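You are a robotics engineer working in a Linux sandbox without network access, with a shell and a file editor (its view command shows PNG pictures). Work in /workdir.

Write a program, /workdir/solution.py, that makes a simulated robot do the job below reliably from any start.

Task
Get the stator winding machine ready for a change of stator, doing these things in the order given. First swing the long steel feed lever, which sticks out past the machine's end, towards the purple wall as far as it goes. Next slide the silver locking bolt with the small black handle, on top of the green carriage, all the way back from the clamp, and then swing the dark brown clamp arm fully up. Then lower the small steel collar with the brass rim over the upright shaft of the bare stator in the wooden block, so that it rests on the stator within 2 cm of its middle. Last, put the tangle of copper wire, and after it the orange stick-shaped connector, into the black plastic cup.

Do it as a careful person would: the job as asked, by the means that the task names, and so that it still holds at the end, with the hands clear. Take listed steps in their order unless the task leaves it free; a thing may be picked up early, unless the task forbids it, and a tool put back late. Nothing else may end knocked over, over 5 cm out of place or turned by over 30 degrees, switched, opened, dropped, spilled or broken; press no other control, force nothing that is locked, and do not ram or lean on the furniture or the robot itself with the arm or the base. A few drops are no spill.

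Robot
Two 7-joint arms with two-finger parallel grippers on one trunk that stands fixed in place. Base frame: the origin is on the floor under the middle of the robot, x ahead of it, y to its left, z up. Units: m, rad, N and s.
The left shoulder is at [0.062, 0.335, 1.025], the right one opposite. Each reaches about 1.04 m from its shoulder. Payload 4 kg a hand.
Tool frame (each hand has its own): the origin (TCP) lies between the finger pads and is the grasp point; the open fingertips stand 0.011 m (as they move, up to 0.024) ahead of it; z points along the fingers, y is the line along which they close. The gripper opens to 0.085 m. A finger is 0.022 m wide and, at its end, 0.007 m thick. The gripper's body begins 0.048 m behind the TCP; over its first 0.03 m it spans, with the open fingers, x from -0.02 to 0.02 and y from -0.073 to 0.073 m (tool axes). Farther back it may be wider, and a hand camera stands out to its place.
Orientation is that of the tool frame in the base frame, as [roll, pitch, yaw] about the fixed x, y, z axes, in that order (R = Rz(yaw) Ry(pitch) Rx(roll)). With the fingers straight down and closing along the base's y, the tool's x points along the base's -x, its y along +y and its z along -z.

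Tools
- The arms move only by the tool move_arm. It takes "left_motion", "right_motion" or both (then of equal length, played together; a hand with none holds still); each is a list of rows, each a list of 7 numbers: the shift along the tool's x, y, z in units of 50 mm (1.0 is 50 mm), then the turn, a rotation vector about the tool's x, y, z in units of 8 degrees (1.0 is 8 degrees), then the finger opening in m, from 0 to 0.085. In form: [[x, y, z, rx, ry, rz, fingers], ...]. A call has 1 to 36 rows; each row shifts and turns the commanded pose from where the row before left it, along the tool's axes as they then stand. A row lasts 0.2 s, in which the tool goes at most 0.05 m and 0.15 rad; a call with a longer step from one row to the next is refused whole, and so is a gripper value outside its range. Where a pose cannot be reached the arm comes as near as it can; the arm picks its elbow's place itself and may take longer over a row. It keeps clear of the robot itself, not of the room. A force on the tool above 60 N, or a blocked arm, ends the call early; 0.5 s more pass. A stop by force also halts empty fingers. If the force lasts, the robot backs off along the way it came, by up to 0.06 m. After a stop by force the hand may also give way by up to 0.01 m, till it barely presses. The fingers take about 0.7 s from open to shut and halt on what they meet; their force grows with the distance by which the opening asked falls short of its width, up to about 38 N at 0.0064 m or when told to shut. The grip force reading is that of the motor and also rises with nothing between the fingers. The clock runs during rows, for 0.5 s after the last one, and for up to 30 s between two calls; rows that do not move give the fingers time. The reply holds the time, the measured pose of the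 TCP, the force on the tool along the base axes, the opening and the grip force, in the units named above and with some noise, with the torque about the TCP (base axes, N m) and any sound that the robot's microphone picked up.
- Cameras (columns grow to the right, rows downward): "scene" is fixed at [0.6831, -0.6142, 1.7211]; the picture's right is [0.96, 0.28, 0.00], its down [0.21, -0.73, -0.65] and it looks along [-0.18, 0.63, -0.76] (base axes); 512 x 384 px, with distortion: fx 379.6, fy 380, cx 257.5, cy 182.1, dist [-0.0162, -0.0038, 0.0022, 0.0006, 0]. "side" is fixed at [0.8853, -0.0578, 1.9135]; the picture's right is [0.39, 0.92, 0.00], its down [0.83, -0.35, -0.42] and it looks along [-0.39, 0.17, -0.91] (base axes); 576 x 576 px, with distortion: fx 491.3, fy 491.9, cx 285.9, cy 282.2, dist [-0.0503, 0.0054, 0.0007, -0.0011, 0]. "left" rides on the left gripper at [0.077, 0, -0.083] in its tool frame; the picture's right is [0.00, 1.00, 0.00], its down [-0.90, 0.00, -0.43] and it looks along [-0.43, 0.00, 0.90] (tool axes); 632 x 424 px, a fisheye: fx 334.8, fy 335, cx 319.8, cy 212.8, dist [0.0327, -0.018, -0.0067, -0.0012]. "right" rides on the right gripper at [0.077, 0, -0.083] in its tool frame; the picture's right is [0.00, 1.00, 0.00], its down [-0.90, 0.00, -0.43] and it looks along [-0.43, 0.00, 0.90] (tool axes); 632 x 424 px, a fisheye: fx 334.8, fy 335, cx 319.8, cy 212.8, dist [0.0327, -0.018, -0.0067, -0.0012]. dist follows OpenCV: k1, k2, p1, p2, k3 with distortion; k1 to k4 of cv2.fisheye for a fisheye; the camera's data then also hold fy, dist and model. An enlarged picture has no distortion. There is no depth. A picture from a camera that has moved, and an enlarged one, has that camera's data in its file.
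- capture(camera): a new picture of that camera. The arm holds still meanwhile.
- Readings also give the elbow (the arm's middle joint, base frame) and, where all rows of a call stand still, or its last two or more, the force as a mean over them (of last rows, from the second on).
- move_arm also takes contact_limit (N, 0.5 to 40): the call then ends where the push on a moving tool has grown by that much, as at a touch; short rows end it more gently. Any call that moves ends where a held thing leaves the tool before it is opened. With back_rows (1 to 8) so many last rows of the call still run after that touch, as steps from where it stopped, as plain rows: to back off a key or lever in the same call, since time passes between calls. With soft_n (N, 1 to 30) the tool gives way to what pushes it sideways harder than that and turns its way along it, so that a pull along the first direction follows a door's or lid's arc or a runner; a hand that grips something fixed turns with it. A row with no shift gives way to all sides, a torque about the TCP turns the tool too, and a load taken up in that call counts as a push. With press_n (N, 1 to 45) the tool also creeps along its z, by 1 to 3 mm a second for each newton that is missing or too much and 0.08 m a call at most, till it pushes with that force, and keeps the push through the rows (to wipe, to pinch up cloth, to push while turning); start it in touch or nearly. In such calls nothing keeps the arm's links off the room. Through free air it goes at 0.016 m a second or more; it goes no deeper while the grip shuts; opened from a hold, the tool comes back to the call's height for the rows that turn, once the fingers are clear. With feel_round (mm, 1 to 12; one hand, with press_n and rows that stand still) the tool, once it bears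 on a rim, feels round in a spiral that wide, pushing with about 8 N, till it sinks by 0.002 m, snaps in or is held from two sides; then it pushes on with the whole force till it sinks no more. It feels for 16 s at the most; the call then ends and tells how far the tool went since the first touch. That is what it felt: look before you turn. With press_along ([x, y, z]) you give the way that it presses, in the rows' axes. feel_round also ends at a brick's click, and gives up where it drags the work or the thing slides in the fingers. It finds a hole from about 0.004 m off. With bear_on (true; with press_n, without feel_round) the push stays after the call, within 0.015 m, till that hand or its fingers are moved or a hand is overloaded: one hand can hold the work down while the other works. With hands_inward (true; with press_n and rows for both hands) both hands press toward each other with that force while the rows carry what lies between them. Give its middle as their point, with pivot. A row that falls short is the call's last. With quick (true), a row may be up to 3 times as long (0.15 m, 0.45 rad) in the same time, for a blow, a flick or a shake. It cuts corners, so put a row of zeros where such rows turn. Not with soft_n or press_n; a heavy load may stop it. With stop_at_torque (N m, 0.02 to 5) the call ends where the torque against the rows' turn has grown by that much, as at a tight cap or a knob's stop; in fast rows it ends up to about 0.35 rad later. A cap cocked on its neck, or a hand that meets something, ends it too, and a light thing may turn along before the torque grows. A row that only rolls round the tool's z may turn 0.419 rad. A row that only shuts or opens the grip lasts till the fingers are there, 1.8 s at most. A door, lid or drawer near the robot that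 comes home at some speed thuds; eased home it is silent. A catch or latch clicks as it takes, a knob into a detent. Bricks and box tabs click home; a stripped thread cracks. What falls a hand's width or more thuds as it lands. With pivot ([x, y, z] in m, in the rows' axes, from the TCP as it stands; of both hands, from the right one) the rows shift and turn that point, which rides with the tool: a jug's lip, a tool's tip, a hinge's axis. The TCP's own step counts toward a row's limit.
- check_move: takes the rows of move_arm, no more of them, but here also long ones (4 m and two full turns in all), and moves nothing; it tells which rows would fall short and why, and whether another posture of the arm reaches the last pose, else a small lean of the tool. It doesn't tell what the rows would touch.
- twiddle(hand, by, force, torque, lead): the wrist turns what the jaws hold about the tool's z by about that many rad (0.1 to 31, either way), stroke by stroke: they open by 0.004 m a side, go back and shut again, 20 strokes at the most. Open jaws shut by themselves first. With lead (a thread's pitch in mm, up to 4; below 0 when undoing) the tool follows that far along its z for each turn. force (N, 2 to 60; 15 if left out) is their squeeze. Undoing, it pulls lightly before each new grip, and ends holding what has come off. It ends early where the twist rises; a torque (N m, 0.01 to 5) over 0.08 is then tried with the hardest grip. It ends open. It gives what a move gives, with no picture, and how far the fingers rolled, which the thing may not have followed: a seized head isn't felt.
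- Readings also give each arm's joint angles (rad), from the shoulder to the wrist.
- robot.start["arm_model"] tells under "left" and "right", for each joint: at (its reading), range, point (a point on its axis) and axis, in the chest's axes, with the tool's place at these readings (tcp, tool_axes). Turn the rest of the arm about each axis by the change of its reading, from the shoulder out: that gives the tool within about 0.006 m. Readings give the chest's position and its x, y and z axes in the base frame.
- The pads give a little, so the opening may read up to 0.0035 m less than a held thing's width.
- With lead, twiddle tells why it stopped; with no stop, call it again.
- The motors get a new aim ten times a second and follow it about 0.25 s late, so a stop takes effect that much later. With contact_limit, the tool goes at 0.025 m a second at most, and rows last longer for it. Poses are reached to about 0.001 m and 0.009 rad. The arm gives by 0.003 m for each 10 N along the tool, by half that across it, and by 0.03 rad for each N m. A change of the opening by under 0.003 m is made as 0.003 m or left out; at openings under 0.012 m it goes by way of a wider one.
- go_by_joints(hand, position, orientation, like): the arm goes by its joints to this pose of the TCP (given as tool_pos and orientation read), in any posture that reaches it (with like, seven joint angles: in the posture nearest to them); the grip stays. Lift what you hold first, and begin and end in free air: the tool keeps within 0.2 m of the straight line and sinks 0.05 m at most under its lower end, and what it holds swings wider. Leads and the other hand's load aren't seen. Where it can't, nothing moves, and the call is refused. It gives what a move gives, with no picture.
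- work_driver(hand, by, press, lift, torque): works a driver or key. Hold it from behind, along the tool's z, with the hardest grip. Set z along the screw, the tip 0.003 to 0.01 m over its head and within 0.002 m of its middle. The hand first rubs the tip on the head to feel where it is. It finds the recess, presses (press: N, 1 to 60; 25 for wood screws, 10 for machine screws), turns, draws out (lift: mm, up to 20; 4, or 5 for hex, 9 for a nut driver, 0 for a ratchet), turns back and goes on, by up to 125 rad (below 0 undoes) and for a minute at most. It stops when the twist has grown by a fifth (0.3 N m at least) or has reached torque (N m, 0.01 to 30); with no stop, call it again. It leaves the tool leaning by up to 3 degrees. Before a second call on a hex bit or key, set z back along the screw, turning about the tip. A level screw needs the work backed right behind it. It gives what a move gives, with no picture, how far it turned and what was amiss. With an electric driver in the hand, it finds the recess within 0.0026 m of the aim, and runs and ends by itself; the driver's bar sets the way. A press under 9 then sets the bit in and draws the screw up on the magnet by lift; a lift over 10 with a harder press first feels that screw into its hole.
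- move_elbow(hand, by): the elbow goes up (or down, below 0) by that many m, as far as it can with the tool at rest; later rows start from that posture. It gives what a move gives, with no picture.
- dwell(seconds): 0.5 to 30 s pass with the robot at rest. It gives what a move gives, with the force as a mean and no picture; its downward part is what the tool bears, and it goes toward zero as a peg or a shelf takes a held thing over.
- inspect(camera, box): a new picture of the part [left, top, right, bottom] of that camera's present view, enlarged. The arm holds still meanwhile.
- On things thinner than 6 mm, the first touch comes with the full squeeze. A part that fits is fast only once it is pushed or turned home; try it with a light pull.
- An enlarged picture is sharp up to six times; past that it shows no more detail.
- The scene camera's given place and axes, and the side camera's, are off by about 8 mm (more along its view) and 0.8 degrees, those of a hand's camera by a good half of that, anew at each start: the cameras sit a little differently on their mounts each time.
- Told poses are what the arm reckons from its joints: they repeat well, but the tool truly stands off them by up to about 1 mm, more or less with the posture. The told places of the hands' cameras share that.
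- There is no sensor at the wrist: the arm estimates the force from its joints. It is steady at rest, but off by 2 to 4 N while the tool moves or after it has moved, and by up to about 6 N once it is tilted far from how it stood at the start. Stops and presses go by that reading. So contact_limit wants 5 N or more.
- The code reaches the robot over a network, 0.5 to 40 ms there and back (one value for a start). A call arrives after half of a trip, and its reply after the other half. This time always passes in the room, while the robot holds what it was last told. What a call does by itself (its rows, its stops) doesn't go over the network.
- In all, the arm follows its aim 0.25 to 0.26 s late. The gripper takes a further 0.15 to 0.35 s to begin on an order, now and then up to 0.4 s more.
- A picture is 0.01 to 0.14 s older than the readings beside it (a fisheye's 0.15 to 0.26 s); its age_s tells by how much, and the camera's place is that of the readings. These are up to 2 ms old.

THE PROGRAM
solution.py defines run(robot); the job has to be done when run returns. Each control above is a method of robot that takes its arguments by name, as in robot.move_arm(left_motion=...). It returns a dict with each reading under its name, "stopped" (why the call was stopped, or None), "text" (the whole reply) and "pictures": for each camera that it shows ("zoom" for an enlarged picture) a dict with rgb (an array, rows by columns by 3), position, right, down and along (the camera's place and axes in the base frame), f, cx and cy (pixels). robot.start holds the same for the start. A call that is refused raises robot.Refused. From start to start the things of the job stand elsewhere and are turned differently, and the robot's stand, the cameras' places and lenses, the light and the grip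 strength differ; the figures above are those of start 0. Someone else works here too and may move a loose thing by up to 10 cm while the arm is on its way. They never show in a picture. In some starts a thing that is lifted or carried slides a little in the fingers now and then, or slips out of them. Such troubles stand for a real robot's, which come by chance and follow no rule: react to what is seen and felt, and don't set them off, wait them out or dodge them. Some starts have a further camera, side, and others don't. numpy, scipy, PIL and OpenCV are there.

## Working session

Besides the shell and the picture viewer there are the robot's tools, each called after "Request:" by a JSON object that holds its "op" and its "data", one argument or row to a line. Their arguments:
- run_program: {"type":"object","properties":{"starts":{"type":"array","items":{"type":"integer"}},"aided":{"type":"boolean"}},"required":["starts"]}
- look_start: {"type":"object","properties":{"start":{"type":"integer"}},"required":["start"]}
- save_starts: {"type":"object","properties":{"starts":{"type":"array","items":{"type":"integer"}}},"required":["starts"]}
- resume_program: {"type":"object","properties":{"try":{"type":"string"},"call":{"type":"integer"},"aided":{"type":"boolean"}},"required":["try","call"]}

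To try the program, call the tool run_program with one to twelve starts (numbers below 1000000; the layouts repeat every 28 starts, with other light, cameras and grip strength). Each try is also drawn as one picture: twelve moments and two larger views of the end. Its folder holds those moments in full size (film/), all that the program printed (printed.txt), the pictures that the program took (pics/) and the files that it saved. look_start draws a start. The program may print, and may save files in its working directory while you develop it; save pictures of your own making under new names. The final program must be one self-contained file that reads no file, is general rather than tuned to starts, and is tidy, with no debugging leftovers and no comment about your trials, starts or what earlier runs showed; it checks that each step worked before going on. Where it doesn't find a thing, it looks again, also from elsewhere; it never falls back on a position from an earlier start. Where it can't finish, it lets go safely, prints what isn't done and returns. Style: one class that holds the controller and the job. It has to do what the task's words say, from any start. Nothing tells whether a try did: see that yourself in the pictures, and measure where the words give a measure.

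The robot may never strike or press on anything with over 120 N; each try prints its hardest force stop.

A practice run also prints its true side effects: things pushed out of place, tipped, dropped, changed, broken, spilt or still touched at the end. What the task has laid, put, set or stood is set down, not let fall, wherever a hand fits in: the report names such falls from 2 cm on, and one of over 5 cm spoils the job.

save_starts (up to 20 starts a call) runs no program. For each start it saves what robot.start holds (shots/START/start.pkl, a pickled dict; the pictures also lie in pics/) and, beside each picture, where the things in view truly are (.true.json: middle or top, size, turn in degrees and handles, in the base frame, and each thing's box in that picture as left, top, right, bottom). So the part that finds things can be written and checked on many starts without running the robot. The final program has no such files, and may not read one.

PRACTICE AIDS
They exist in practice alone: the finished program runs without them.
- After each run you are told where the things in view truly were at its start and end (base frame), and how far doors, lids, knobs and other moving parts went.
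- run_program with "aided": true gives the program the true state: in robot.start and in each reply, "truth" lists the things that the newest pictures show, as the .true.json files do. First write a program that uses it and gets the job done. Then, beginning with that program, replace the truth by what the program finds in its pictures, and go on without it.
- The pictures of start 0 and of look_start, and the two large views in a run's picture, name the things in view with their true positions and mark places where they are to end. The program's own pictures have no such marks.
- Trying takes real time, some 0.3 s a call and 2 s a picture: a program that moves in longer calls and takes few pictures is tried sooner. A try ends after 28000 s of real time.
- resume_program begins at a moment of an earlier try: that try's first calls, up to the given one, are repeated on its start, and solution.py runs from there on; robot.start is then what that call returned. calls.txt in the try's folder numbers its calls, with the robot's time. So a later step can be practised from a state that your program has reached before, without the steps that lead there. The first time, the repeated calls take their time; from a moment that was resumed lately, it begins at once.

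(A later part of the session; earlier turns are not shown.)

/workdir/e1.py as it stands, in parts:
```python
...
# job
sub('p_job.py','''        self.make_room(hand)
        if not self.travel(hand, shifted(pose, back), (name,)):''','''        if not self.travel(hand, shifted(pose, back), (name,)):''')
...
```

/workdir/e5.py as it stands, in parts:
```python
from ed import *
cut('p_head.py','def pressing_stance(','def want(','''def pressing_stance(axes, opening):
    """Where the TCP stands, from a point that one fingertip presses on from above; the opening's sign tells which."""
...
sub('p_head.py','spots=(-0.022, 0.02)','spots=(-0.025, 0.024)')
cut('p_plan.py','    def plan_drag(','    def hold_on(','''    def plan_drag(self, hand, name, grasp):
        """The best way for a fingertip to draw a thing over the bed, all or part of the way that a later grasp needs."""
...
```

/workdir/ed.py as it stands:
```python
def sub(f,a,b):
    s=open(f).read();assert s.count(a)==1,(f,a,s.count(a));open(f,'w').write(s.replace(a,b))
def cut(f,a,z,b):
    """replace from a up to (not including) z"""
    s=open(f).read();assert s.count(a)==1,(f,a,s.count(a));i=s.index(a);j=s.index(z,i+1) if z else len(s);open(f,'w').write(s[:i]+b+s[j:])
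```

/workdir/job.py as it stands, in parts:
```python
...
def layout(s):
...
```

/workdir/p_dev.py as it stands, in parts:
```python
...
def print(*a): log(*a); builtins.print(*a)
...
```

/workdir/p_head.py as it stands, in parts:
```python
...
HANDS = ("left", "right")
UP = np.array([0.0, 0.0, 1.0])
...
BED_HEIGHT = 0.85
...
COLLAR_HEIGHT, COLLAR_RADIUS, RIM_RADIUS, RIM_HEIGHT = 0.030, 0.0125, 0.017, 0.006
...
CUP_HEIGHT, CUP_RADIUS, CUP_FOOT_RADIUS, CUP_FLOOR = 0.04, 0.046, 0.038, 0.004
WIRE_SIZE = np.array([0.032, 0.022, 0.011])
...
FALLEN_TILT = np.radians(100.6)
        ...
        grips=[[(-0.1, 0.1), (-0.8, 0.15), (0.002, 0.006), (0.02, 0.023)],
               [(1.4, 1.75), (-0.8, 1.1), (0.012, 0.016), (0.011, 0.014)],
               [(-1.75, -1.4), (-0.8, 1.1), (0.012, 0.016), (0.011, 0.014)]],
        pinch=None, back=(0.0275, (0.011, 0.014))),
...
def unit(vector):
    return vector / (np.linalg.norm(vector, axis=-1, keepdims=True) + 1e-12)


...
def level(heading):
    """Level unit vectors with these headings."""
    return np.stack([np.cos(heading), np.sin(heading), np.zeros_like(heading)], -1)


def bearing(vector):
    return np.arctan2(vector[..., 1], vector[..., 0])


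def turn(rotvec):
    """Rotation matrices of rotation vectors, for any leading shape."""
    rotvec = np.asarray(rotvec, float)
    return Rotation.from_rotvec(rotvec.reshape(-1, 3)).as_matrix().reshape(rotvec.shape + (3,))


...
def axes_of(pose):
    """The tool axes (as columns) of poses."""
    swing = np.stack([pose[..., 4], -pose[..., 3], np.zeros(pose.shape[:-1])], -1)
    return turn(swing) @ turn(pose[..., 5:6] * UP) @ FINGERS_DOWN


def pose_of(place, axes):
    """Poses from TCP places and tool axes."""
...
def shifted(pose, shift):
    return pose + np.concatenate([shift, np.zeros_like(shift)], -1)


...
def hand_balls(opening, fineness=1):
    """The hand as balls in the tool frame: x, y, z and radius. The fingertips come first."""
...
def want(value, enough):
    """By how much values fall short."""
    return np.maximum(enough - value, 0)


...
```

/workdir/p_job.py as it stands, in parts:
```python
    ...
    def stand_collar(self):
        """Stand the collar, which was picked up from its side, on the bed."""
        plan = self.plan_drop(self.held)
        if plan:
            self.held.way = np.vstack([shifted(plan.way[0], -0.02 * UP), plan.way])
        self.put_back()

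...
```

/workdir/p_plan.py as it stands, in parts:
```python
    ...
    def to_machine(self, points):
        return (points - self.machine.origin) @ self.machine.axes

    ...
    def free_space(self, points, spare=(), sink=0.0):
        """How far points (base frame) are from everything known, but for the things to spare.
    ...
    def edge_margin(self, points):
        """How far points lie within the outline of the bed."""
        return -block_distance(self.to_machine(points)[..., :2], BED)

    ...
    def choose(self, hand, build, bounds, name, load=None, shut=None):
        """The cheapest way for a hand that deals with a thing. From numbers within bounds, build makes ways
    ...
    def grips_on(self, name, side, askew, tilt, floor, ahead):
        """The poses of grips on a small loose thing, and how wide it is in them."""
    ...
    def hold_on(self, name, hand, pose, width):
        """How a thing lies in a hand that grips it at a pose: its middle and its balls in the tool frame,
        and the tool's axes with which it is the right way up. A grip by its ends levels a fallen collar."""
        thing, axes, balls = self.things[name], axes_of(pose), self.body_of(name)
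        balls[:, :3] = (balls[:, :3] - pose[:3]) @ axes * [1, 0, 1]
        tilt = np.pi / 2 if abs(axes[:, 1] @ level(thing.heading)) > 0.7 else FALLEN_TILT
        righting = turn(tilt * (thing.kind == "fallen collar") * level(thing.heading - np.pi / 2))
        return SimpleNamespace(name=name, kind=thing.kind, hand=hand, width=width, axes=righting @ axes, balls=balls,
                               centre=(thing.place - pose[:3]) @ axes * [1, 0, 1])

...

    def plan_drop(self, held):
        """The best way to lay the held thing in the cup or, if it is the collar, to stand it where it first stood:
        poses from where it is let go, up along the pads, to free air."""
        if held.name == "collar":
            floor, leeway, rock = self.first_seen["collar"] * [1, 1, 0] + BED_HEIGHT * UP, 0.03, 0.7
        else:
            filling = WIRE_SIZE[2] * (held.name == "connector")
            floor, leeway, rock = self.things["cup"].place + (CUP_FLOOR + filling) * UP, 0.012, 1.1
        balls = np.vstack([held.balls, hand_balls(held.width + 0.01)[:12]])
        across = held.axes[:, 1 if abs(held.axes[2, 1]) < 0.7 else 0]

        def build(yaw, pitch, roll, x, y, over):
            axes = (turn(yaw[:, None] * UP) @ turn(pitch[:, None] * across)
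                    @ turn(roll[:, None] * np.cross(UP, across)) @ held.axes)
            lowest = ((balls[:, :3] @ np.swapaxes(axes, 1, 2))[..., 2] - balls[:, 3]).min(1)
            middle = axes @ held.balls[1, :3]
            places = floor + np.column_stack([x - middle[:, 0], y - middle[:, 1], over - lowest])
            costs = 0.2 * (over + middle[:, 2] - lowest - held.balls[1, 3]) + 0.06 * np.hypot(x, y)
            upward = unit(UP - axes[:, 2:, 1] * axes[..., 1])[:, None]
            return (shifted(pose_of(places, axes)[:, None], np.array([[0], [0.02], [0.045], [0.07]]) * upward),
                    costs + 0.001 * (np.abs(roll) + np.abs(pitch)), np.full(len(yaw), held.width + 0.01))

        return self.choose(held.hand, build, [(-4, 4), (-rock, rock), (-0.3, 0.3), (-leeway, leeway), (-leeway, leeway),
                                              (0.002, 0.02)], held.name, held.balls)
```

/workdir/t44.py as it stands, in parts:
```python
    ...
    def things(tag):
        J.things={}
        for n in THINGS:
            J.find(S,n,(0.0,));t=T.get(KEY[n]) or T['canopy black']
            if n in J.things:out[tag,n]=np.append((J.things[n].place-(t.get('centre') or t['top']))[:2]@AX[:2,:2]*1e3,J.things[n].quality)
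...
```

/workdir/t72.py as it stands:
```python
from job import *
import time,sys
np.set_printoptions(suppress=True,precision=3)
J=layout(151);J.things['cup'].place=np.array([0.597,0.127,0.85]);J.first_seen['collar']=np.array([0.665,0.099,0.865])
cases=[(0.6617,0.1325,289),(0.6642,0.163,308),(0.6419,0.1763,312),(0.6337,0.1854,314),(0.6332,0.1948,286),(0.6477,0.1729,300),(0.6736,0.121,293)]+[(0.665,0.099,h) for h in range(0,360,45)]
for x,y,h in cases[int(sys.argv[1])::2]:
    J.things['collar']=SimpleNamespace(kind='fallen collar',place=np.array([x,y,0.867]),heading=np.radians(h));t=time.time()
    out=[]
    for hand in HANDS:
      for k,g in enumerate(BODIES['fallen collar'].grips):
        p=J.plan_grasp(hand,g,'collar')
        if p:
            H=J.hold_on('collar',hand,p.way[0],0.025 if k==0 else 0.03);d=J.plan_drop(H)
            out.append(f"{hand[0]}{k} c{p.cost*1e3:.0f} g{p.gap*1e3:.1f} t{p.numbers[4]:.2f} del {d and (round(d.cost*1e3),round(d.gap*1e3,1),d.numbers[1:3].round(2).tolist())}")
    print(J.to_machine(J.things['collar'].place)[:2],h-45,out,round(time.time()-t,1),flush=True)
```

```bash
cd /workdir && cp good3/solution.py solution.py; grep -v "snap" runs/065_start151/log.txt | cut -c1-170 | grep -v "find cup\|fit_thing" | awk '/plan_take/{p=1} /\* take/{print;c=0} p{print} /find collar/{if(!p)print} /\* put_back/{p=0} /\* take collar False/{p=0}' | sed 's/ q\[.*\]//' | head -90; ls -l --time-style=full-iso runs/065_start151/pics | sed -n '2p;$p'
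```

```text
* find collar True <f[0.6581 0.1291 0.867 ] h275 q1.01>  
* find collar True <f[0.6595 0.1353 0.867 ] h278 q1.05>  
* plan_take collar <left [0.658, 0.124, 0.887, 0.237, 0.002, 0.007] o0.049 gap4.5 c12.1 lift [0. 0. 0.]>   
  [22] t298 l n3 [0.6448, 0.0995, 1.0204] F[-0.8, -0.2, 0.4] o0.0526 g0.1   
  [23] t304 l n25 [0.6295, 0.1247, 0.9672] F[0.2, -0.2, 0.5] o0.0526 g0.1   
* confirm collar True   
* watch collar True   
  [26] t306 l n3 [0.6295, 0.1241, 0.9666] F[-0.1, 0.1, 0.0] o0.0488 g0.1   
  [27] t309 l n2 [0.6492, 0.1244, 0.916] F[-0.3, 0.2, 0.5] o0.0488 g0.2   
* confirm collar True   
* watch collar True   
  [30] t312 l n2 [0.6586, 0.1258, 0.8866] F[-0.1, 0.3, 0.6] o0.0488 g0.0   
  [31] t313 l n3 [0.6587, 0.125, 0.8881] F[-0.3, 0.3, 2.3] o0.0308 g26.0   
* grasp collar None   
  [32] t316 l n9 [0.6298, 0.1255, 0.9672] F[1.4, 0.3, -1.0] o0.0308 g26.0   
* holding  True   
* take collar True   
* take collar True   
  [34] t320 l n13 [0.6799, 0.1544, 0.9546] F[3.3, 0.4, -1.0] o0.0308 g25.5   
  [35] t325 l n4 [0.6733, 0.1037, 0.8943] F[-0.4, -1.3, 0.6] o0.0308 g25.2 stopped in row 4 (left hand): the force on the tool cha
  [36] t326 l n3 [0.6749, 0.1023, 0.8966] F[1.3, -4.3, 2.5] o0.0417 g0.0   
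  [37] t328 l n4 [0.6812, 0.1567, 0.9546] F[3.6, -0.5, -0.3] o0.0421 g0.1   
* put_back  None   
* find collar True <f[0.679 0.082 0.867] h268 q1.52>  
* find collar True <f[0.6818 0.0822 0.867 ] h262 q1.45>  
* plan_take collar <left [0.675, 0.078, 0.903, 0.443, -0.595, -0.931] o0.000 gap7.0 c15.9 slide [-0.0101  0.0156  0.    ]>   
  [59] t391 l n3 [0.5974, 0.0876, 1.0006] F[-0.2, -0.1, -0.3] o0.0281 g0.2   
  [60] t395 l n18 [0.6642, 0.092, 0.9861] F[2.3, -0.4, 0.9] o0.0281 g0.1   
* confirm collar True   
* watch collar True   
  [63] t398 l n3 [0.6643, 0.0924, 0.9857] F[2.5, -0.3, 0.5] o0.0 g19.6   
  [64] t401 l n2 [0.6675, 0.0825, 0.9315] F[1.9, 0.6, 0.2] o0.0 g19.7   
* watch collar True   
  [67] t404 l n2 [0.6731, 0.0766, 0.9027] F[1.4, -0.6, 0.5] o0.0 g19.1   
  [68] t405 l n1 [0.6733, 0.0759, 0.9012] F[1.8, -0.1, 0.4] o0.0 g20.0 stopped in row 1 (left hand): the force on the tool changed 
  [69] t406 l n1 [0.6738, 0.0763, 0.9011] F[1.9, -0.4, 2.0] o0.0 g20.1   
  [70] t407 l n5 [0.6631, 0.0916, 0.9003] F[2.8, -1.1, 2.9] o0.0 g20.3   
  [71] t408 l n3 [0.6631, 0.0916, 0.9002] F[2.6, -1.0, 3.2] o0.0 g19.1   
* slide  None   
  [72] t410 l n7 [0.6517, 0.1084, 0.9856] F[1.4, -0.1, -0.3] o0.0 g19.8   
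* take collar False   
* take collar False   
* find collar True <f[0.6696 0.1009 0.867 ] h274 q1.19>  
* find collar True <f[0.6698 0.1009 0.867 ] h273 q1.14>  
* plan_take collar <left [0.665, 0.09, 0.889, 0.486, 0.029, 0.059] o0.045 gap6.8 c9.4 lift [0. 0. 0.]>   
  [94] t456 l n3 [0.6232, 0.1562, 0.9507] F[2.4, 1.2, -0.7] o0.0491 g0.1   
  [95] t459 l n11 [0.6431, 0.0895, 0.9687] F[1.2, -0.3, -0.1] o0.0491 g0.1   
* confirm collar True   
* watch collar True   
  [98] t461 l n3 [0.6429, 0.0894, 0.9688] F[1.1, 0.0, -0.1] o0.0449 g0.1   
  [99] t464 l n2 [0.6503, 0.0888, 0.9149] F[0.0, 0.4, 0.5] o0.0449 g0.0   
* confirm collar True   
* watch collar True   
  [102] t467 l n2 [0.664, 0.0912, 0.8887] F[0.6, 1.1, -0.1] o0.0449 g0.1   
  [103] t468 l n3 [0.6642, 0.0913, 0.8887] F[0.6, 1.3, 0.0] o0.0308 g25.4   
* grasp collar None   
  [104] t470 l n8 [0.6419, 0.0899, 0.9699] F[0.8, 0.7, -1.0] o0.0308 g25.9   
* holding  True   
* take collar True   
* take collar True   
  [106] t474 l n9 [0.6635, 0.1525, 0.9481] F[2.2, 0.3, -1.7] o0.0308 g25.6   
  [107] t478 l n4 [0.6756, 0.1014, 0.8898] F[1.0, 0.4, 0.0] o0.0308 g25.9 stopped in row 4 (left hand): the force on the tool chan
  [108] t480 l n3 [0.6754, 0.1016, 0.8896] F[0.8, 0.6, -0.4] o0.0421 g0.1   
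  [109] t481 l n4 [0.662, 0.1535, 0.9482] F[3.3, -0.1, 0.6] o0.0421 g0.0   
* put_back  None   
* find collar True <f[0.676  0.0739 0.867 ] h273 q1.38>  
* find collar True <f[0.676  0.0741 0.867 ] h273 q1.30>  
-rw-r--r-- 1 agent agent    278 1970-01-01 00:00:00.000000000 +0000 129_left.json
-rw-r--r-- 1 agent agent 420574 1970-01-01 00:00:00.000000000 +0000 267_left.png
```

```bash
cd /workdir && cat > /tmp/e.py <<'E'
from ed import *
sub('p_plan.py','''floor, leeway, rock = self.first_seen["collar"] * [1, 1, 0] + BED_HEIGHT * UP, 0.03, 0.7
''','''floor, leeway, rock, fall = self.first_seen["collar"] * [1, 1, 0] + BED_HEIGHT * UP, 0.04, 0.7, 0.002
''')
sub('p_plan.py','''floor, leeway, rock = self.things["cup"].place + (CUP_FLOOR + filling) * UP, 0.012, 1.1
''','''floor, leeway, rock, fall = self.things["cup"].place + (CUP_FLOOR + filling) * UP, 0.012, 1.1, 0.02
''')
sub('p_plan.py',"(0.002, 0.02)], held.name","(0.002, fall)], held.name")
sub('p_job.py','''            self.held.way = np.vstack([shifted(plan.way[0], -0.02 * UP), plan.way])
''','''            self.held.way = np.vstack([shifted(plan.way[0], -0.01 * UP), plan.way[1:]])
''')
E
PYTHONPATH=. python3 /tmp/e.py; sed -i 's/d.numbers\[1:3\].round(2).tolist()/d.numbers[1:5].round(2).tolist()/; s/::2\]/::4]/' t72.py; export OMP_NUM_THREADS=1; (timeout 200 python3 t72.py 0 > /tmp/a.txt & timeout 200 python3 t72.py 1 > /tmp/b.txt; wait); cat /tmp/a.txt /tmp/b.txt | sed 's/np.float64//g'
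```

```text
[0.212 0.191] 244 ['l1 c8 g4.9 t0.25 del (10, (3.9), [0.59, 0.18, 0.0, 0.04])', 'l2 c9 g4.1 t-0.01 del (16, (1.5), [-0.54, -0.05, 0.01, 0.04])', 'r1 c9 g4.5 t0.27 del None'] 10.0
[0.235 0.255] 241 ['l1 c8 g3.2 t-0.12 del (10, (2.9), [0.55, -0.11, 0.0, 0.04])', 'l2 c13 g2.5 t0.07 del None'] 7.8
[0.19  0.165] 0 ['l1 c13 g2.0 t-0.45 del (9, (3.7), [0.49, 0.17, -0.0, 0.04])', 'l2 c8 g4.0 t0.43 del None', 'r1 c17 g2.0 t-0.65 del None', 'r2 c21 g2.2 t0.67 del None'] 10.1
[0.19  0.165] 180 ['l1 c10 g3.1 t0.46 del (9, (3.3), [0.48, -0.05, -0.0, 0.04])', 'l2 c16 g0.8 t-0.34 del (13, (2.6), [-0.59, -0.18, 0.01, 0.04])', 'r1 c13 g3.5 t0.46 del None', 'r2 c9 g6.5 t-0.36 del (17, (-0.4), [-0.7, 0.3, 0.0, 0.03])'] 8.2
[0.235 0.211] 263 ['l1 c17 g0.3 t0.47 del (9, (3.6), [0.45, -0.15, 0.0, 0.04])', 'l2 c17 g-0.4 t-0.12 del (16, (1.3), [-0.51, -0.28, 0.01, 0.04])', 'r1 c17 g0.3 t0.47 del None'] 9.2
[0.23  0.229] 255 ['l1 c13 g5.1 t0.20 del (13, (1.2), [0.67, -0.26, 0.02, -0.02])', 'l2 c12 g5.0 t-0.23 del (16, (0.6), [-0.7, -0.24, 0.01, 0.04])', 'r1 c14 g4.6 t0.29 del None'] 10.4
[0.19  0.165] 45 ['l2 c8 g4.8 t0.39 del (9, (7.0), [-0.7, 0.3, -0.02, -0.02])', 'r1 c5 g5.3 t-0.38 del None', 'r2 c7 g3.9 t0.36 del None'] 9.9
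[0.19  0.165] 225 ['l1 c9 g3.6 t0.45 del (10, (3.4), [0.54, -0.03, -0.0, 0.04])', 'r1 c9 g3.4 t0.45 del None', 'r2 c7 g7.0 t-0.21 del None'] 6.8
```

```bash
cd /workdir && cat > /tmp/e.py <<'E'
from ed import *
cut('p_plan.py','''    def plan_drop(self, held):''',None,'''    def plan_drop(self, held):
        """The best way to lay the held thing in the cup or, if it is the collar, to let it rock upright near
        where it first stood: poses from where it is let go, up along the pads, to free air."""
        if held.name == "collar":
            floor, leeway, rock, fall = self.first_seen["collar"] * [1, 1, 0] + BED_HEIGHT * UP, 0.04, 0.7, 0.002
        else:
            filling = WIRE_SIZE[2] * (held.name == "connector")
            floor, leeway, rock, fall = self.things["cup"].place + (CUP_FLOOR + filling) * UP, 0.012, 1.1, 0.02
        balls = np.vstack([held.balls, hand_balls(held.width + 0.01)[:12]])
        across = held.axes[:, 1 if abs(held.axes[2, 1]) < 0.7 else 0]

        def build(yaw, pitch, roll, x, y, over):
            axes = (turn(yaw[:, None] * UP) @ turn(pitch[:, None] * across)
                    @ turn(roll[:, None] * np.cross(UP, across)) @ held.axes)
            lowest = ((balls[:, :3] @ np.swapaxes(axes, 1, 2))[..., 2] - balls[:, 3]).min(1)
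            middle, spots = axes @ held.balls[1, :3], floor + np.column_stack([x, y, over])
            poses = pose_of(spots - np.column_stack([middle[:, :2], lowest]), axes)
            costs = (0.2 * (over + middle[:, 2] - lowest - held.balls[1, 3]) + 0.06 * np.hypot(x, y)
                     + 0.001 * (np.abs(roll) + np.abs(pitch)))
            if held.name == "collar":
                upright = spots - 0.021 * (axes @ held.axes[2]) * [1, 1, 0]
                costs += 2 * want(self.free_space(upright, ("collar",), 1.0), RIM_RADIUS + 0.003)
            upward = unit(UP - axes[:, 2:, 1] * axes[..., 1])[:, None]
            ways = shifted(poses[:, None], np.array([[0], [0.02], [0.045], [0.07]]) * upward)
            return ways, costs, np.full(len(yaw), held.width + 0.01)

        return self.choose(held.hand, build, [(-4, 4), (-rock, rock), (-0.3, 0.3), (-leeway, leeway), (-leeway, leeway),
                                              (0.002, fall)], held.name, held.balls)
''')
E
PYTHONPATH=. python3 /tmp/e.py; export OMP_NUM_THREADS=1; (timeout 200 python3 t72.py 0 > /tmp/a.txt & timeout 200 python3 t72.py 1 > /tmp/b.txt; wait); cat /tmp/a.txt /tmp/b.txt | sed 's/np.float64//g'; python3 res2.py 061_start151 "job.lost_at['collar'] = job.things.pop('collar').place; job.grip['left'] = 0.05; stand_up(job, 1)" | tail -1 | cut -c1-100
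```

```text
[0.212 0.191] 244 ['l1 c8 g4.9 t0.25 del (17, (-0.2), [0.7, -0.3, 0.01, -0.04])', 'l2 c9 g4.1 t-0.01 del None', 'r1 c9 g4.5 t0.27 del None'] 7.3
[0.235 0.255] 241 ['l1 c8 g3.2 t-0.12 del None', 'l2 c13 g2.5 t0.07 del None'] 6.8
[0.19  0.165] 0 ['l1 c13 g2.0 t-0.45 del (11, (2.0), [0.7, -0.09, -0.01, 0.04])', 'l2 c8 g4.0 t0.43 del None', 'r1 c17 g2.0 t-0.65 del None', 'r2 c21 g2.2 t0.67 del None'] 9.2
[0.19  0.165] 180 ['l1 c10 g3.1 t0.46 del (14, (0.8), [0.56, -0.28, 0.02, -0.04])', 'l2 c16 g0.8 t-0.34 del (12, (4.5), [-0.7, 0.3, -0.02, -0.02])', 'r1 c13 g3.5 t0.46 del None', 'r2 c9 g6.5 t-0.36 del None'] 8.9
[0.235 0.211] 263 ['l1 c17 g0.3 t0.47 del None', 'l2 c17 g-0.4 t-0.12 del None', 'r1 c17 g0.3 t0.47 del None'] 6.4
[0.23  0.229] 255 ['l1 c13 g5.1 t0.20 del (18, (-0.5), [0.56, -0.19, 0.02, -0.03])', 'l2 c12 g5.0 t-0.23 del None', 'r1 c14 g4.6 t0.29 del None'] 8.3
[0.19  0.165] 45 ['l2 c8 g4.8 t0.39 del (9, (7.0), [-0.7, 0.3, -0.02, -0.02])', 'r1 c5 g5.3 t-0.38 del None', 'r2 c7 g3.9 t0.36 del None'] 8.6
[0.19  0.165] 225 ['l1 c9 g3.6 t0.45 del (10, (2.0), [0.65, -0.07, 0.02, -0.03])', 'r1 c9 g3.4 t0.45 del None', 'r2 c7 g7.0 t-0.21 del None'] 6.9
{'left': [0.0009963821376478973, -0.0008229500759004076, 0.007771224180489674, -0.001757093189763517
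```

```bash
cd /workdir && cat > t74.py <<'E'
from job import *
import time,sys
np.set_printoptions(suppress=True,precision=3)
s=int(sys.argv[1]);J=layout(s);home=J.first_seen['collar']=J.things['collar'].place
print('cup',J.to_machine(J.things['cup'].place))
J.things['collar']=SimpleNamespace(kind='fallen collar',place=home+0.002*UP,heading=np.radians(270))
src=open('p_plan.py').read();src=src[src.index('    def plan_drop'):]
import textwrap
for lee,rock,roll in ((0.04,0.7,0.3),(0.04,0.8,0.3),(0.07,0.8,0.3),(0.04,0.8,0.7)):
  exec(textwrap.dedent(src.replace('0.04, 0.7, 0.002',f'{lee}, {rock}, 0.002').replace('(-0.3, 0.3)',f'(-{roll}, {roll})')));out=[]
  for hand in HANDS:
    for ask,tilt,floor in ((0,-0.2,0.003),(np.pi/2,0.0,0.016),(-np.pi/2,0.0,0.016)):
        P,w=J.grips_on('collar',*[np.array([x]) for x in (0,ask,tilt,floor,0.0125 if ask else 0.021)])
        d=plan_drop(J,J.hold_on('collar',hand,P[0],0.031 if ask else 0.024))
        out.append(f"c{d.cost*1e3:.0f} g{d.gap*1e3:.1f} t{np.linalg.norm(d.way[0,3:5]):.2f} h{np.degrees(bearing(d.way[0,3:]))-45:.0f} {J.to_machine(d.way[0,:3])[:2]}" if d else '-')
  print(lee,rock,roll,' | '.join(out),flush=True)
E
export OMP_NUM_THREADS=1; (timeout 200 python3 t74.py 151 > /tmp/a.txt & timeout 200 python3 t74.py 12 > /tmp/b.txt; wait); cat /tmp/a.txt /tmp/b.txt
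```

```text
cup [0.165 0.23  0.   ]
0.04 0.7 0.3 c4 g7.0 t0.86 h-94 [0.179 0.15 ] | c19 g1.0 t0.87 h-106 [0.22  0.213] | - | c5 g6.2 t0.87 h-81 [0.178 0.148] | - | -
0.04 0.8 0.3 c4 g7.0 t0.78 h-98 [0.18  0.149] | - | c24 g-0.7 t0.77 h-115 [0.196 0.123] | c6 g7.0 t1.08 h-84 [0.177 0.128] | - | -
0.07 0.8 0.3 c4 g7.0 t0.76 h-98 [0.178 0.144] | c9 g2.8 t0.77 h-106 [0.225 0.217] | c13 g2.5 t0.77 h-85 [0.226 0.24 ] | c5 g6.0 t0.87 h-81 [0.178 0.148] | c14 g2.3 t0.88 h-66 [0.219 0.244] | -
0.04 0.8 0.7 c4 g7.0 t0.76 h-103 [0.18  0.154] | c4 g6.5 t0.81 h-135 [0.183 0.17 ] | c8 g7.0 t0.78 h-137 [0.178 0.165] | c5 g6.0 t0.83 h-81 [0.178 0.151] | - | -
cup [0.158 0.23  0.   ]
0.04 0.7 0.3 c4 g7.0 t0.86 h-95 [0.178 0.152] | c13 g0.9 t0.91 h-106 [0.189 0.142] | - | c6 g4.7 t0.86 h-66 [0.179 0.15 ] | - | -
0.04 0.8 0.3 c3 g7.0 t0.76 h-93 [0.178 0.151] | c10 g2.0 t0.85 h-103 [0.185 0.141] | c12 g0.8 t0.77 h35 [0.187 0.172] | c4 g6.0 t0.76 h-59 [0.19  0.159] | - | c12 g0.9 t0.77 h36 [0.187 0.172]
0.07 0.8 0.3 c4 g7.0 t0.76 h-93 [0.179 0.149] | c7 g5.2 t0.77 h-107 [0.221 0.221] | c11 g5.0 t0.77 h-79 [0.222 0.237] | c4 g6.4 t0.78 h-55 [0.188 0.158] | - | c15 g0.0 t0.77 h36 [0.189 0.171]
0.04 0.8 0.7 c3 g7.0 t0.76 h-98 [0.179 0.156] | c4 g6.5 t0.77 h-129 [0.184 0.167] | c6 g7.0 t0.83 h-137 [0.177 0.164] | c6 g6.5 t0.76 h-62 [0.173 0.131] | - | c13 g0.8 t0.77 h36 [0.187 0.172]
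```

```bash
cd /workdir && cat > /tmp/e.py <<'E'
from ed import *
sub('p_plan.py','''        tilt = np.pi / 2 if abs(axes[:, 1] @ level(thing.heading)) > 0.7 else FALLEN_TILT
        righting = turn(tilt * (thing.kind == "fallen collar") * level(thing.heading - np.pi / 2))
''','''        quarters = np.round((thing.heading - bearing(axes[:, 1])) / (np.pi / 2))
        tilt = (thing.kind == "fallen collar") * (FALLEN_TILT if quarters % 2 else np.pi / 2)
        righting = turn(tilt * level(bearing(axes[:, 1]) + (quarters - 1) * np.pi / 2))
''')
sub('p_head.py','''               [(1.4, 1.75), (-0.8, 1.1), (0.012, 0.016), (0.011, 0.014)],
               [(-1.75, -1.4), (-0.8, 1.1), (0.012, 0.016), (0.011, 0.014)]],''','''               [(1.4, 1.75), (-0.8, 1.1), (0.014, 0.017), (0.011, 0.014)],
               [(-1.75, -1.4), (-0.8, 1.1), (0.014, 0.017), (0.011, 0.014)]],''')
cut('p_plan.py','''        if held.name == "collar":
            floor, leeway''','''        balls = np.vstack([held.balls''','''        if held.name == "collar":
            floor = self.first_seen["collar"] * [1, 1, 0] + BED_HEIGHT * UP
            bounds = [(-4, 4), (-0.8, 0.8), (-0.7, 0.7), (-0.04, 0.04), (-0.04, 0.04), (0.002, 0.002)]
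        else:
            floor = self.things["cup"].place + (CUP_FLOOR + WIRE_SIZE[2] * (held.name == "connector")) * UP
            bounds = [(-4, 4), (-1.1, 1.1), (-0.3, 0.3), (-0.012, 0.012), (-0.012, 0.012), (0.002, 0.02)]
''')
sub('p_plan.py','''                upright = spots - 0.021 * (axes @ held.axes[2]) * [1, 1, 0]
                costs += 2 * want(self.free_space(upright, ("collar",), 1.0), RIM_RADIUS + 0.003)
''','''                lean = axes @ held.axes[2]
                room = self.free_space(spots - 0.021 * lean * [1, 1, 0], ("collar",), 1.0)
                costs += 2 * want(room, RIM_RADIUS + 0.003) + 0.02 * want(lean[:, 2], 0.82) + want(lean[:, 2], 0.71)
''')
cut('p_plan.py','''        return self.choose(held.hand, build, [(-4, 4), (-rock''',None,'''        return self.choose(held.hand, build, bounds, held.name, held.balls)
''')
E
PYTHONPATH=. python3 /tmp/e.py; cat > t74.py <<'E'
from job import *
import time,sys
np.set_printoptions(suppress=True,precision=3)
for s in map(int,sys.argv[1:]):
  J=layout(s);home=J.first_seen['collar']=J.things['collar'].place
  J.things['collar']=SimpleNamespace(kind='fallen collar',place=home+0.002*UP,heading=np.radians(270));out=[]
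  for hand in HANDS:
    for ask,tilt,floor in ((0,-0.2,0.003),(np.pi/2,0.0,0.014),(-np.pi/2,0.0,0.014)):
        P,w=J.grips_on('collar',*[np.array([x]) for x in (0,ask,tilt,floor,0.0125 if ask else 0.021)])
        H=J.hold_on('collar',hand,P[0],0.031 if ask else 0.024);d=J.plan_drop(H)
        out.append(f"c{d.cost*1e3:.0f} g{d.gap*1e3:.1f} t{np.linalg.norm(d.way[0,3:5]):.2f} L{np.degrees(np.arccos((axes_of(d.way[0])@H.axes[2])[2])):.0f} h{np.degrees(bearing(d.way[0,3:]))-45:.0f} {J.to_machine(d.way[0,:3])[:2]}" if d else '-')
  print(s,' | '.join(out),flush=True)
E
export OMP_NUM_THREADS=1; (timeout 200 python3 t74.py 151 0 3 5 > /tmp/a.txt & timeout 200 python3 t74.py 12 17 22 25 > /tmp/b.txt; wait); cat /tmp/a.txt /tmp/b.txt
```

```text
151 c4 g7.0 t0.95 L35 h-94 [0.179 0.137] | - | - | c5 g6.5 t0.96 L34 h-83 [0.177 0.14 ] | - | -
0 c4 g7.0 t1.04 L35 h-138 [0.148 0.151] | c3 g7.0 t0.97 L34 h-135 [0.144 0.175] | c8 g7.0 t0.96 L35 h-90 [0.182 0.178] | c4 g7.0 t0.95 L35 h-70 [0.134 0.147] | - | c9 g5.8 t0.80 L45 h31 [0.153 0.178]
3 c3 g7.0 t0.95 L35 h-104 [0.133 0.14 ] | c8 g5.1 t1.01 L32 h-121 [0.185 0.163] | c12 g4.9 t0.95 L45 h-150 [0.139 0.163] | c4 g7.0 t0.96 L34 h-88 [0.149 0.14 ] | - | c19 g-0.8 t0.82 L44 h27 [0.118 0.132]
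5 c4 g7.0 t0.98 L34 h-87 [0.178 0.144] | c10 g2.2 t0.94 L36 h-109 [0.191 0.143] | - | c6 g6.5 t0.85 L41 h-55 [0.187 0.157] | - | c18 g0.8 t0.80 L45 h36 [0.188 0.176]
12 c4 g7.0 t0.95 L35 h-95 [0.178 0.137] | c14 g1.7 t1.00 L45 h-137 [0.162 0.162] | - | c7 g5.0 t0.95 L35 h-68 [0.178 0.14 ] | - | -
17 c4 g7.0 t1.01 L35 h-92 [0.169 0.143] | c6 g4.7 t1.00 L33 h-122 [0.186 0.18 ] | c12 g5.8 t0.80 L45 h-109 [0.194 0.151] | c4 g7.0 t0.95 L35 h-75 [0.166 0.146] | - | c10 g3.8 t0.80 L45 h34 [0.185 0.179]
22 c4 g7.0 t0.95 L35 h-88 [0.178 0.141] | - | - | c6 g5.2 t0.85 L40 h-62 [0.188 0.154] | - | -
25 c4 g7.0 t1.02 L34 h-149 [0.163 0.171] | c3 g7.0 t0.97 L35 h-136 [0.158 0.189] | c8 g7.0 t1.00 L45 h-149 [0.145 0.18 ] | c4 g7.0 t0.95 L35 h-68 [0.153 0.163] | - | c7 g7.0 t0.82 L43 h35 [0.162 0.187]
```

```bash
cd /workdir && cat > /tmp/e.py <<'E'
from ed import *
sub('p_plan.py','''(-0.04, 0.04), (-0.04, 0.04), (0.002, 0.002)]''','''(-0.06, 0.03), (-0.05, 0.08), (0.002, 0.002)]''')
E
PYTHONPATH=. python3 /tmp/e.py; sed -i "s/  print(s,' | '/  print(s,J.to_machine(J.things['wire'].place)[:2],' | '/" t74.py; export OMP_NUM_THREADS=1; (timeout 200 python3 t74.py 151 2 3 5 6 9 > /tmp/a.txt & timeout 200 python3 t74.py 12 10 22 13 > /tmp/b.txt; wait); cat /tmp/a.txt /tmp/b.txt
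```

```text
151 [0.263 0.255] c4 g7.0 t0.95 L35 h-94 [0.178 0.137] | c10 g4.8 t1.04 L30 h-130 [0.239 0.254] | c14 g4.9 t0.96 L36 h-79 [0.224 0.257] | c5 g6.9 t1.07 L28 h-84 [0.177 0.131] | c13 g4.9 t0.97 L35 h-69 [0.221 0.256] | -
2 [0.261 0.255] c4 g7.0 t0.95 L35 h-91 [0.178 0.14 ] | c9 g6.4 t0.96 L35 h-101 [0.228 0.256] | c11 g6.6 t0.91 L38 h-83 [0.223 0.255] | c7 g5.3 t0.80 L43 h-64 [0.19 0.16] | c11 g6.1 t1.00 L35 h-59 [0.216 0.254] | -
3 [0.243 0.255] c3 g7.0 t0.95 L35 h-104 [0.133 0.142] | c7 g7.0 t0.96 L45 h-120 [0.153 0.137] | c11 g6.7 t0.95 L45 h-147 [0.148 0.166] | c4 g7.0 t0.98 L33 h-88 [0.149 0.137] | - | c13 g4.0 t0.80 L45 h34 [0.184 0.178]
5 [0.254 0.255] c4 g7.0 t0.97 L35 h-87 [0.177 0.144] | c6 g6.9 t0.97 L35 h-108 [0.22  0.219] | c9 g7.0 t0.96 L35 h-80 [0.219 0.252] | c14 g2.3 t1.19 L42 h-36 [0.222 0.243] | c10 g7.0 t1.15 L35 h-49 [0.209 0.251] | -
6 [0.248 0.254] c4 g7.0 t0.96 L35 h-87 [0.178 0.143] | c8 g7.0 t0.97 L35 h-102 [0.227 0.254] | c11 g7.0 t0.96 L35 h-79 [0.219 0.254] | c6 g5.9 t0.86 L40 h-60 [0.185 0.155] | c11 g6.9 t1.04 L35 h-55 [0.213 0.253] | c20 g-0.8 t0.80 L45 h34 [0.188 0.171]
9 [0.257 0.255] c4 g7.0 t0.96 L35 h-84 [0.177 0.143] | c8 g7.0 t0.97 L35 h-101 [0.226 0.254] | c11 g7.0 t0.97 L35 h-73 [0.218 0.254] | c9 g4.8 t0.84 L41 h-56 [0.188 0.153] | c12 g5.8 t1.19 L35 h-46 [0.209 0.252] | -
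12 [0.243 0.248] c4 g7.0 t0.96 L35 h-97 [0.177 0.138] | c8 g7.0 t0.97 L34 h-107 [0.228 0.254] | c12 g7.0 t0.97 L34 h-75 [0.219 0.254] | c6 g5.8 t0.81 L43 h-62 [0.19  0.159] | c11 g6.9 t1.02 L35 h-56 [0.213 0.253] | -
10 [0.256 0.255] c3 g7.0 t0.96 L35 h-106 [0.143 0.142] | c10 g3.7 t0.99 L45 h-125 [0.157 0.14 ] | - | c9 g5.9 t0.87 L40 h-59 [0.185 0.154] | - | -
22 [0.262 0.255] c4 g7.0 t0.95 L35 h-88 [0.178 0.141] | c9 g5.9 t0.96 L35 h-100 [0.228 0.256] | c12 g5.9 t0.96 L35 h-81 [0.223 0.256] | c9 g2.4 t0.96 L34 h-70 [0.18  0.146] | c12 g5.6 t0.99 L35 h-59 [0.217 0.254] | -
13 [0.257 0.255] c3 g7.0 t0.97 L35 h-116 [0.134 0.143] | c10 g3.6 t0.88 L45 h-115 [0.156 0.131] | c13 g4.0 t0.94 L45 h-147 [0.164 0.17 ] | c8 g5.2 t0.87 L40 h-69 [0.178 0.149] | - | -
```

```bash
cd /workdir && cat > /tmp/e.py <<'E'
from ed import *
sub('p_plan.py','''(-0.06, 0.03), (-0.05, 0.08), (0.002, 0.002)]''','''(-0.06, 0.06), (-0.06, 0.06), (0.002, 0.002)]''')
sub('p_plan.py','''                room = self.free_space(spots - 0.021 * lean * [1, 1, 0], ("collar",), 1.0)
''','''                upright = spots - 0.021 * lean * [1, 1, 0]
                room = np.minimum(self.free_space(upright, ("collar",), 1.0), self.edge_margin(upright) - 0.035)
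''')
E
PYTHONPATH=. python3 /tmp/e.py; export OMP_NUM_THREADS=1; (timeout 200 python3 t74.py 151 2 3 5 6 9 > /tmp/a.txt & timeout 200 python3 t74.py 12 10 22 13 > /tmp/b.txt; wait); cat /tmp/a.txt /tmp/b.txt; python3 res2.py 061_start151 "job.lost_at['collar'] = job.things.pop('collar').place; job.grip['left'] = 0.05; stand_up(job, 1)" | tail -1 | cut -c1-100
```

```text
151 [0.263 0.255] c4 g7.0 t0.95 L35 h-95 [0.178 0.138] | c10 g2.7 t0.97 L35 h-104 [0.223 0.217] | c13 g2.9 t0.84 L43 h-93 [0.232 0.212] | c5 g6.3 t0.95 L35 h-82 [0.177 0.142] | c23 g-0.8 t1.16 L35 h-65 [0.213 0.232] | -
2 [0.261 0.255] c4 g7.0 t0.98 L34 h-90 [0.177 0.141] | c9 g4.7 t0.97 L36 h-115 [0.229 0.214] | c11 g4.3 t0.93 L38 h-91 [0.229 0.215] | c7 g5.0 t0.84 L41 h-64 [0.19  0.159] | c20 g0.8 t1.17 L42 h-61 [0.21 0.23] | -
3 [0.243 0.255] c3 g7.0 t0.96 L35 h-105 [0.133 0.142] | c7 g7.0 t0.99 L45 h-122 [0.153 0.139] | c14 g6.1 t0.86 L44 h-116 [0.19  0.127] | c4 g7.0 t0.95 L35 h-88 [0.149 0.14 ] | - | c18 g-0.7 t0.82 L44 h28 [0.12  0.135]
5 [0.254 0.255] c4 g7.0 t0.98 L34 h-87 [0.178 0.143] | c6 g7.0 t0.98 L34 h-102 [0.218 0.219] | c9 g4.9 t0.97 L35 h-84 [0.226 0.218] | c13 g1.8 t0.79 L44 h28 [0.192 0.165] | - | c18 g0.3 t0.80 L45 h33 [0.188 0.172]
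6 [0.248 0.254] c4 g7.0 t0.97 L34 h-87 [0.178 0.142] | c8 g6.1 t0.99 L36 h-89 [0.216 0.217] | c11 g4.8 t0.92 L38 h-89 [0.228 0.215] | c6 g6.1 t0.86 L40 h-59 [0.186 0.155] | c19 g0.9 t1.18 L43 h-58 [0.209 0.23 ] | -
9 [0.257 0.255] c4 g7.0 t0.96 L34 h-84 [0.177 0.143] | c8 g5.9 t1.00 L36 h-87 [0.215 0.218] | c12 g2.8 t0.97 L35 h-82 [0.229 0.217] | c7 g5.9 t0.84 L42 h-56 [0.187 0.156] | - | c20 g-0.8 t0.80 L45 h36 [0.187 0.175]
12 [0.243 0.248] c4 g7.0 t0.95 L35 h-96 [0.178 0.137] | c7 g5.9 t0.98 L35 h-117 [0.227 0.215] | c13 g3.8 t0.88 L40 h-86 [0.23  0.214] | c7 g4.6 t0.94 L35 h-69 [0.178 0.144] | - | c20 g-0.6 t0.80 L45 h36 [0.189 0.174]
10 [0.256 0.255] c3 g7.0 t0.96 L34 h-106 [0.143 0.141] | c10 g3.5 t0.98 L45 h-122 [0.155 0.135] | c25 g-0.3 t0.85 L45 h-113 [0.196 0.123] | c9 g6.3 t0.85 L41 h-56 [0.187 0.155] | - | -
22 [0.262 0.255] c4 g7.0 t0.95 L35 h-88 [0.178 0.142] | c9 g4.1 t1.02 L35 h-124 [0.233 0.213] | c13 g2.7 t0.96 L36 h-88 [0.23  0.216] | c6 g5.1 t0.86 L40 h-64 [0.188 0.155] | - | -
13 [0.257 0.255] c3 g7.0 t0.97 L35 h-114 [0.134 0.143] | c10 g3.0 t1.01 L45 h-130 [0.156 0.146] | c13 g4.5 t0.93 L45 h-145 [0.156 0.16 ] | c7 g6.2 t0.95 L35 h-71 [0.177 0.126] | - | -
{'left': [0.0009963821376478973, -0.0008229500759004076, 0.007771224180489674, -0.001757093189763517
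```

Request:
{"op": "resume_program", "data": {
  "try": "061_start151",
  "call": 99
}}

```text
start 151: the program ran to its end; ended at 362 s after 59 calls; force stops 0; side effects: none; picture: runs/066_start151/film.png
truly, at the start (base frame, m): feed lever middle [0.529, -0.178, 0.932], turned to 56.0 degrees (shut 0.0, open 56.0); clamp locking bolt middle [0.806, 0.159, 1.04], slid to 0.055 (shut 0.0, open 0.055); shaft clamp middle [0.843, 0.208, 1.025], turned to -0.0 degrees (shut 0.0, open 115.0); shaft spacer collar middle [0.665, 0.099, 0.865], turned -45.0 degrees; bare stator middle [0.513, 0.004, 0.981], turned -45.0 degrees; copper wire wad middle [0.653, 0.214, 0.855], turned -45.0 degrees; canopy black top [0.601, 0.127, 0.854], turned -45.0 degrees; orange lead connector middle [0.538, -0.167, 0.856], turned -45.0 degrees; wooden stator stand middle [0.513, 0.004, 0.9], turned 45.0 degrees; fan canopy middle [0.601, 0.127, 0.87], turned -45.0 degrees
truly, at the end (base frame, m): feed lever middle [0.603, -0.264, 0.932], turned to -0.0 degrees (shut 0.0, open 56.0); clamp locking bolt middle [0.717, 0.071, 1.04], slid to 0.0 (shut 0.0, open 0.055); shaft clamp middle [0.758, 0.122, 1.045], turned to 115.0 degrees (shut 0.0, open 115.0); shaft spacer collar middle [0.655, 0.158, 0.865], turned -146.0 degrees; bare stator middle [0.513, 0.004, 0.981], turned -45.0 degrees; copper wire wad middle [0.653, 0.214, 0.855], turned -45.0 degrees; canopy black top [0.588, 0.126, 0.854], turned -45.0 degrees; orange lead connector middle [0.538, -0.167, 0.856], turned -45.0 degrees
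truly, parts that move: feed lever turns from 0 (shut) to 56 (open) degrees: 56 at the start, -0 to 56 on the way, -0 at the end; clamp locking bolt slides from 0 (shut) to 55 (open) mm: 55 at the start, 0 to 55 on the way, 0 at the end; shaft clamp turns from 0 (shut) to 115 (open) degrees: -0 at the start, -0 to 115 on the way, 115 at the end; stator slide slides from 0 (shut) to 70 (open) mm: -0 at the start, -0 to -0 on the way, -0 at the end; winding flyer turns from 0 (shut) to 360 (open) degrees: 0 at the start, 0 to 0 on the way, 0 at the end
origin [ 0.647 -0.152  0.85 ]
at last namespace(kind='collar', place=array([0.6547, 0.1585, 0.865 ]), heading=np.float64(0.0), quality=np.float64(2.1182429790496826))
```

```bash
cd /workdir && cp good3/solution.py solution.py; r=$(ls runs | tail -1); grep -v "snap" runs/$r/log.txt | cut -c1-170 | grep -v "find cup\|fit_thing" | awk '/plan_take/{p=1} p{print} /find collar/{if(!p)print} /\* put_back/{p=0} /\* take collar False/{p=0}' | sed 's/ q\[.*\]//' | head -60
```

```text
* find collar True <f[0.6588 0.1296 0.867 ] h276 q1.07>  
* find collar True <f[0.6613 0.1353 0.867 ] h282 q1.08>  
* plan_take collar <left [0.661, 0.124, 0.889, 0.236, 0.016, 0.066] o0.050 gap5.2 c12.5 lift [0. 0. 0.]>   
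  [22] t293 l n3 [0.6454, 0.1007, 1.0209] F[0.3, 0.8, 0.5] o0.0538 g0.0   
  [23] t298 l n22 [0.6249, 0.1222, 0.9645] F[0.3, 1.0, 1.4] o0.0538 g0.0   
* confirm collar True   
* watch collar True   
  [26] t300 l n3 [0.6244, 0.1221, 0.9646] F[0.6, 0.8, 1.1] o0.0499 g0.2   
  [27] t303 l n2 [0.6493, 0.1232, 0.9184] F[-0.7, 0.2, 0.6] o0.0499 g0.1   
* confirm collar True   
* watch collar True   
  [30] t306 l n2 [0.6568, 0.1259, 0.8891] F[-0.2, 0.0, 0.3] o0.0499 g0.0   
  [31] t307 l n3 [0.6566, 0.1257, 0.8896] F[0.3, 0.3, 0.9] o0.0308 g25.8   
* grasp collar None   
  [32] t309 l n7 [0.6197, 0.1226, 0.966] F[1.0, -0.2, 0.4] o0.0304 g25.6   
* holding  True   
* take collar True   
  [34] t314 l n15 [0.6221, 0.2054, 0.9291] F[3.1, -0.1, 0.3] o0.0304 g25.8   
  [35] t318 l n3 [0.6573, 0.168, 0.8873] F[4.1, -0.2, 2.5] o0.0304 g26.1 stopped in row 3 (left hand): the force on the tool chang
  [36] t319 l n3 [0.6567, 0.1696, 0.8857] F[4.2, 0.6, 1.4] o0.0417 g0.0   
  [37] t321 l n3 [0.6204, 0.2051, 0.9291] F[3.4, -0.2, 0.3] o0.0417 g0.0   
* put_back  None   
* find collar True <c[0.6558 0.1581 0.865 ] h0 q2.18>  
* find collar True <c[0.6547 0.1585 0.865 ] h0 q2.12>  
```

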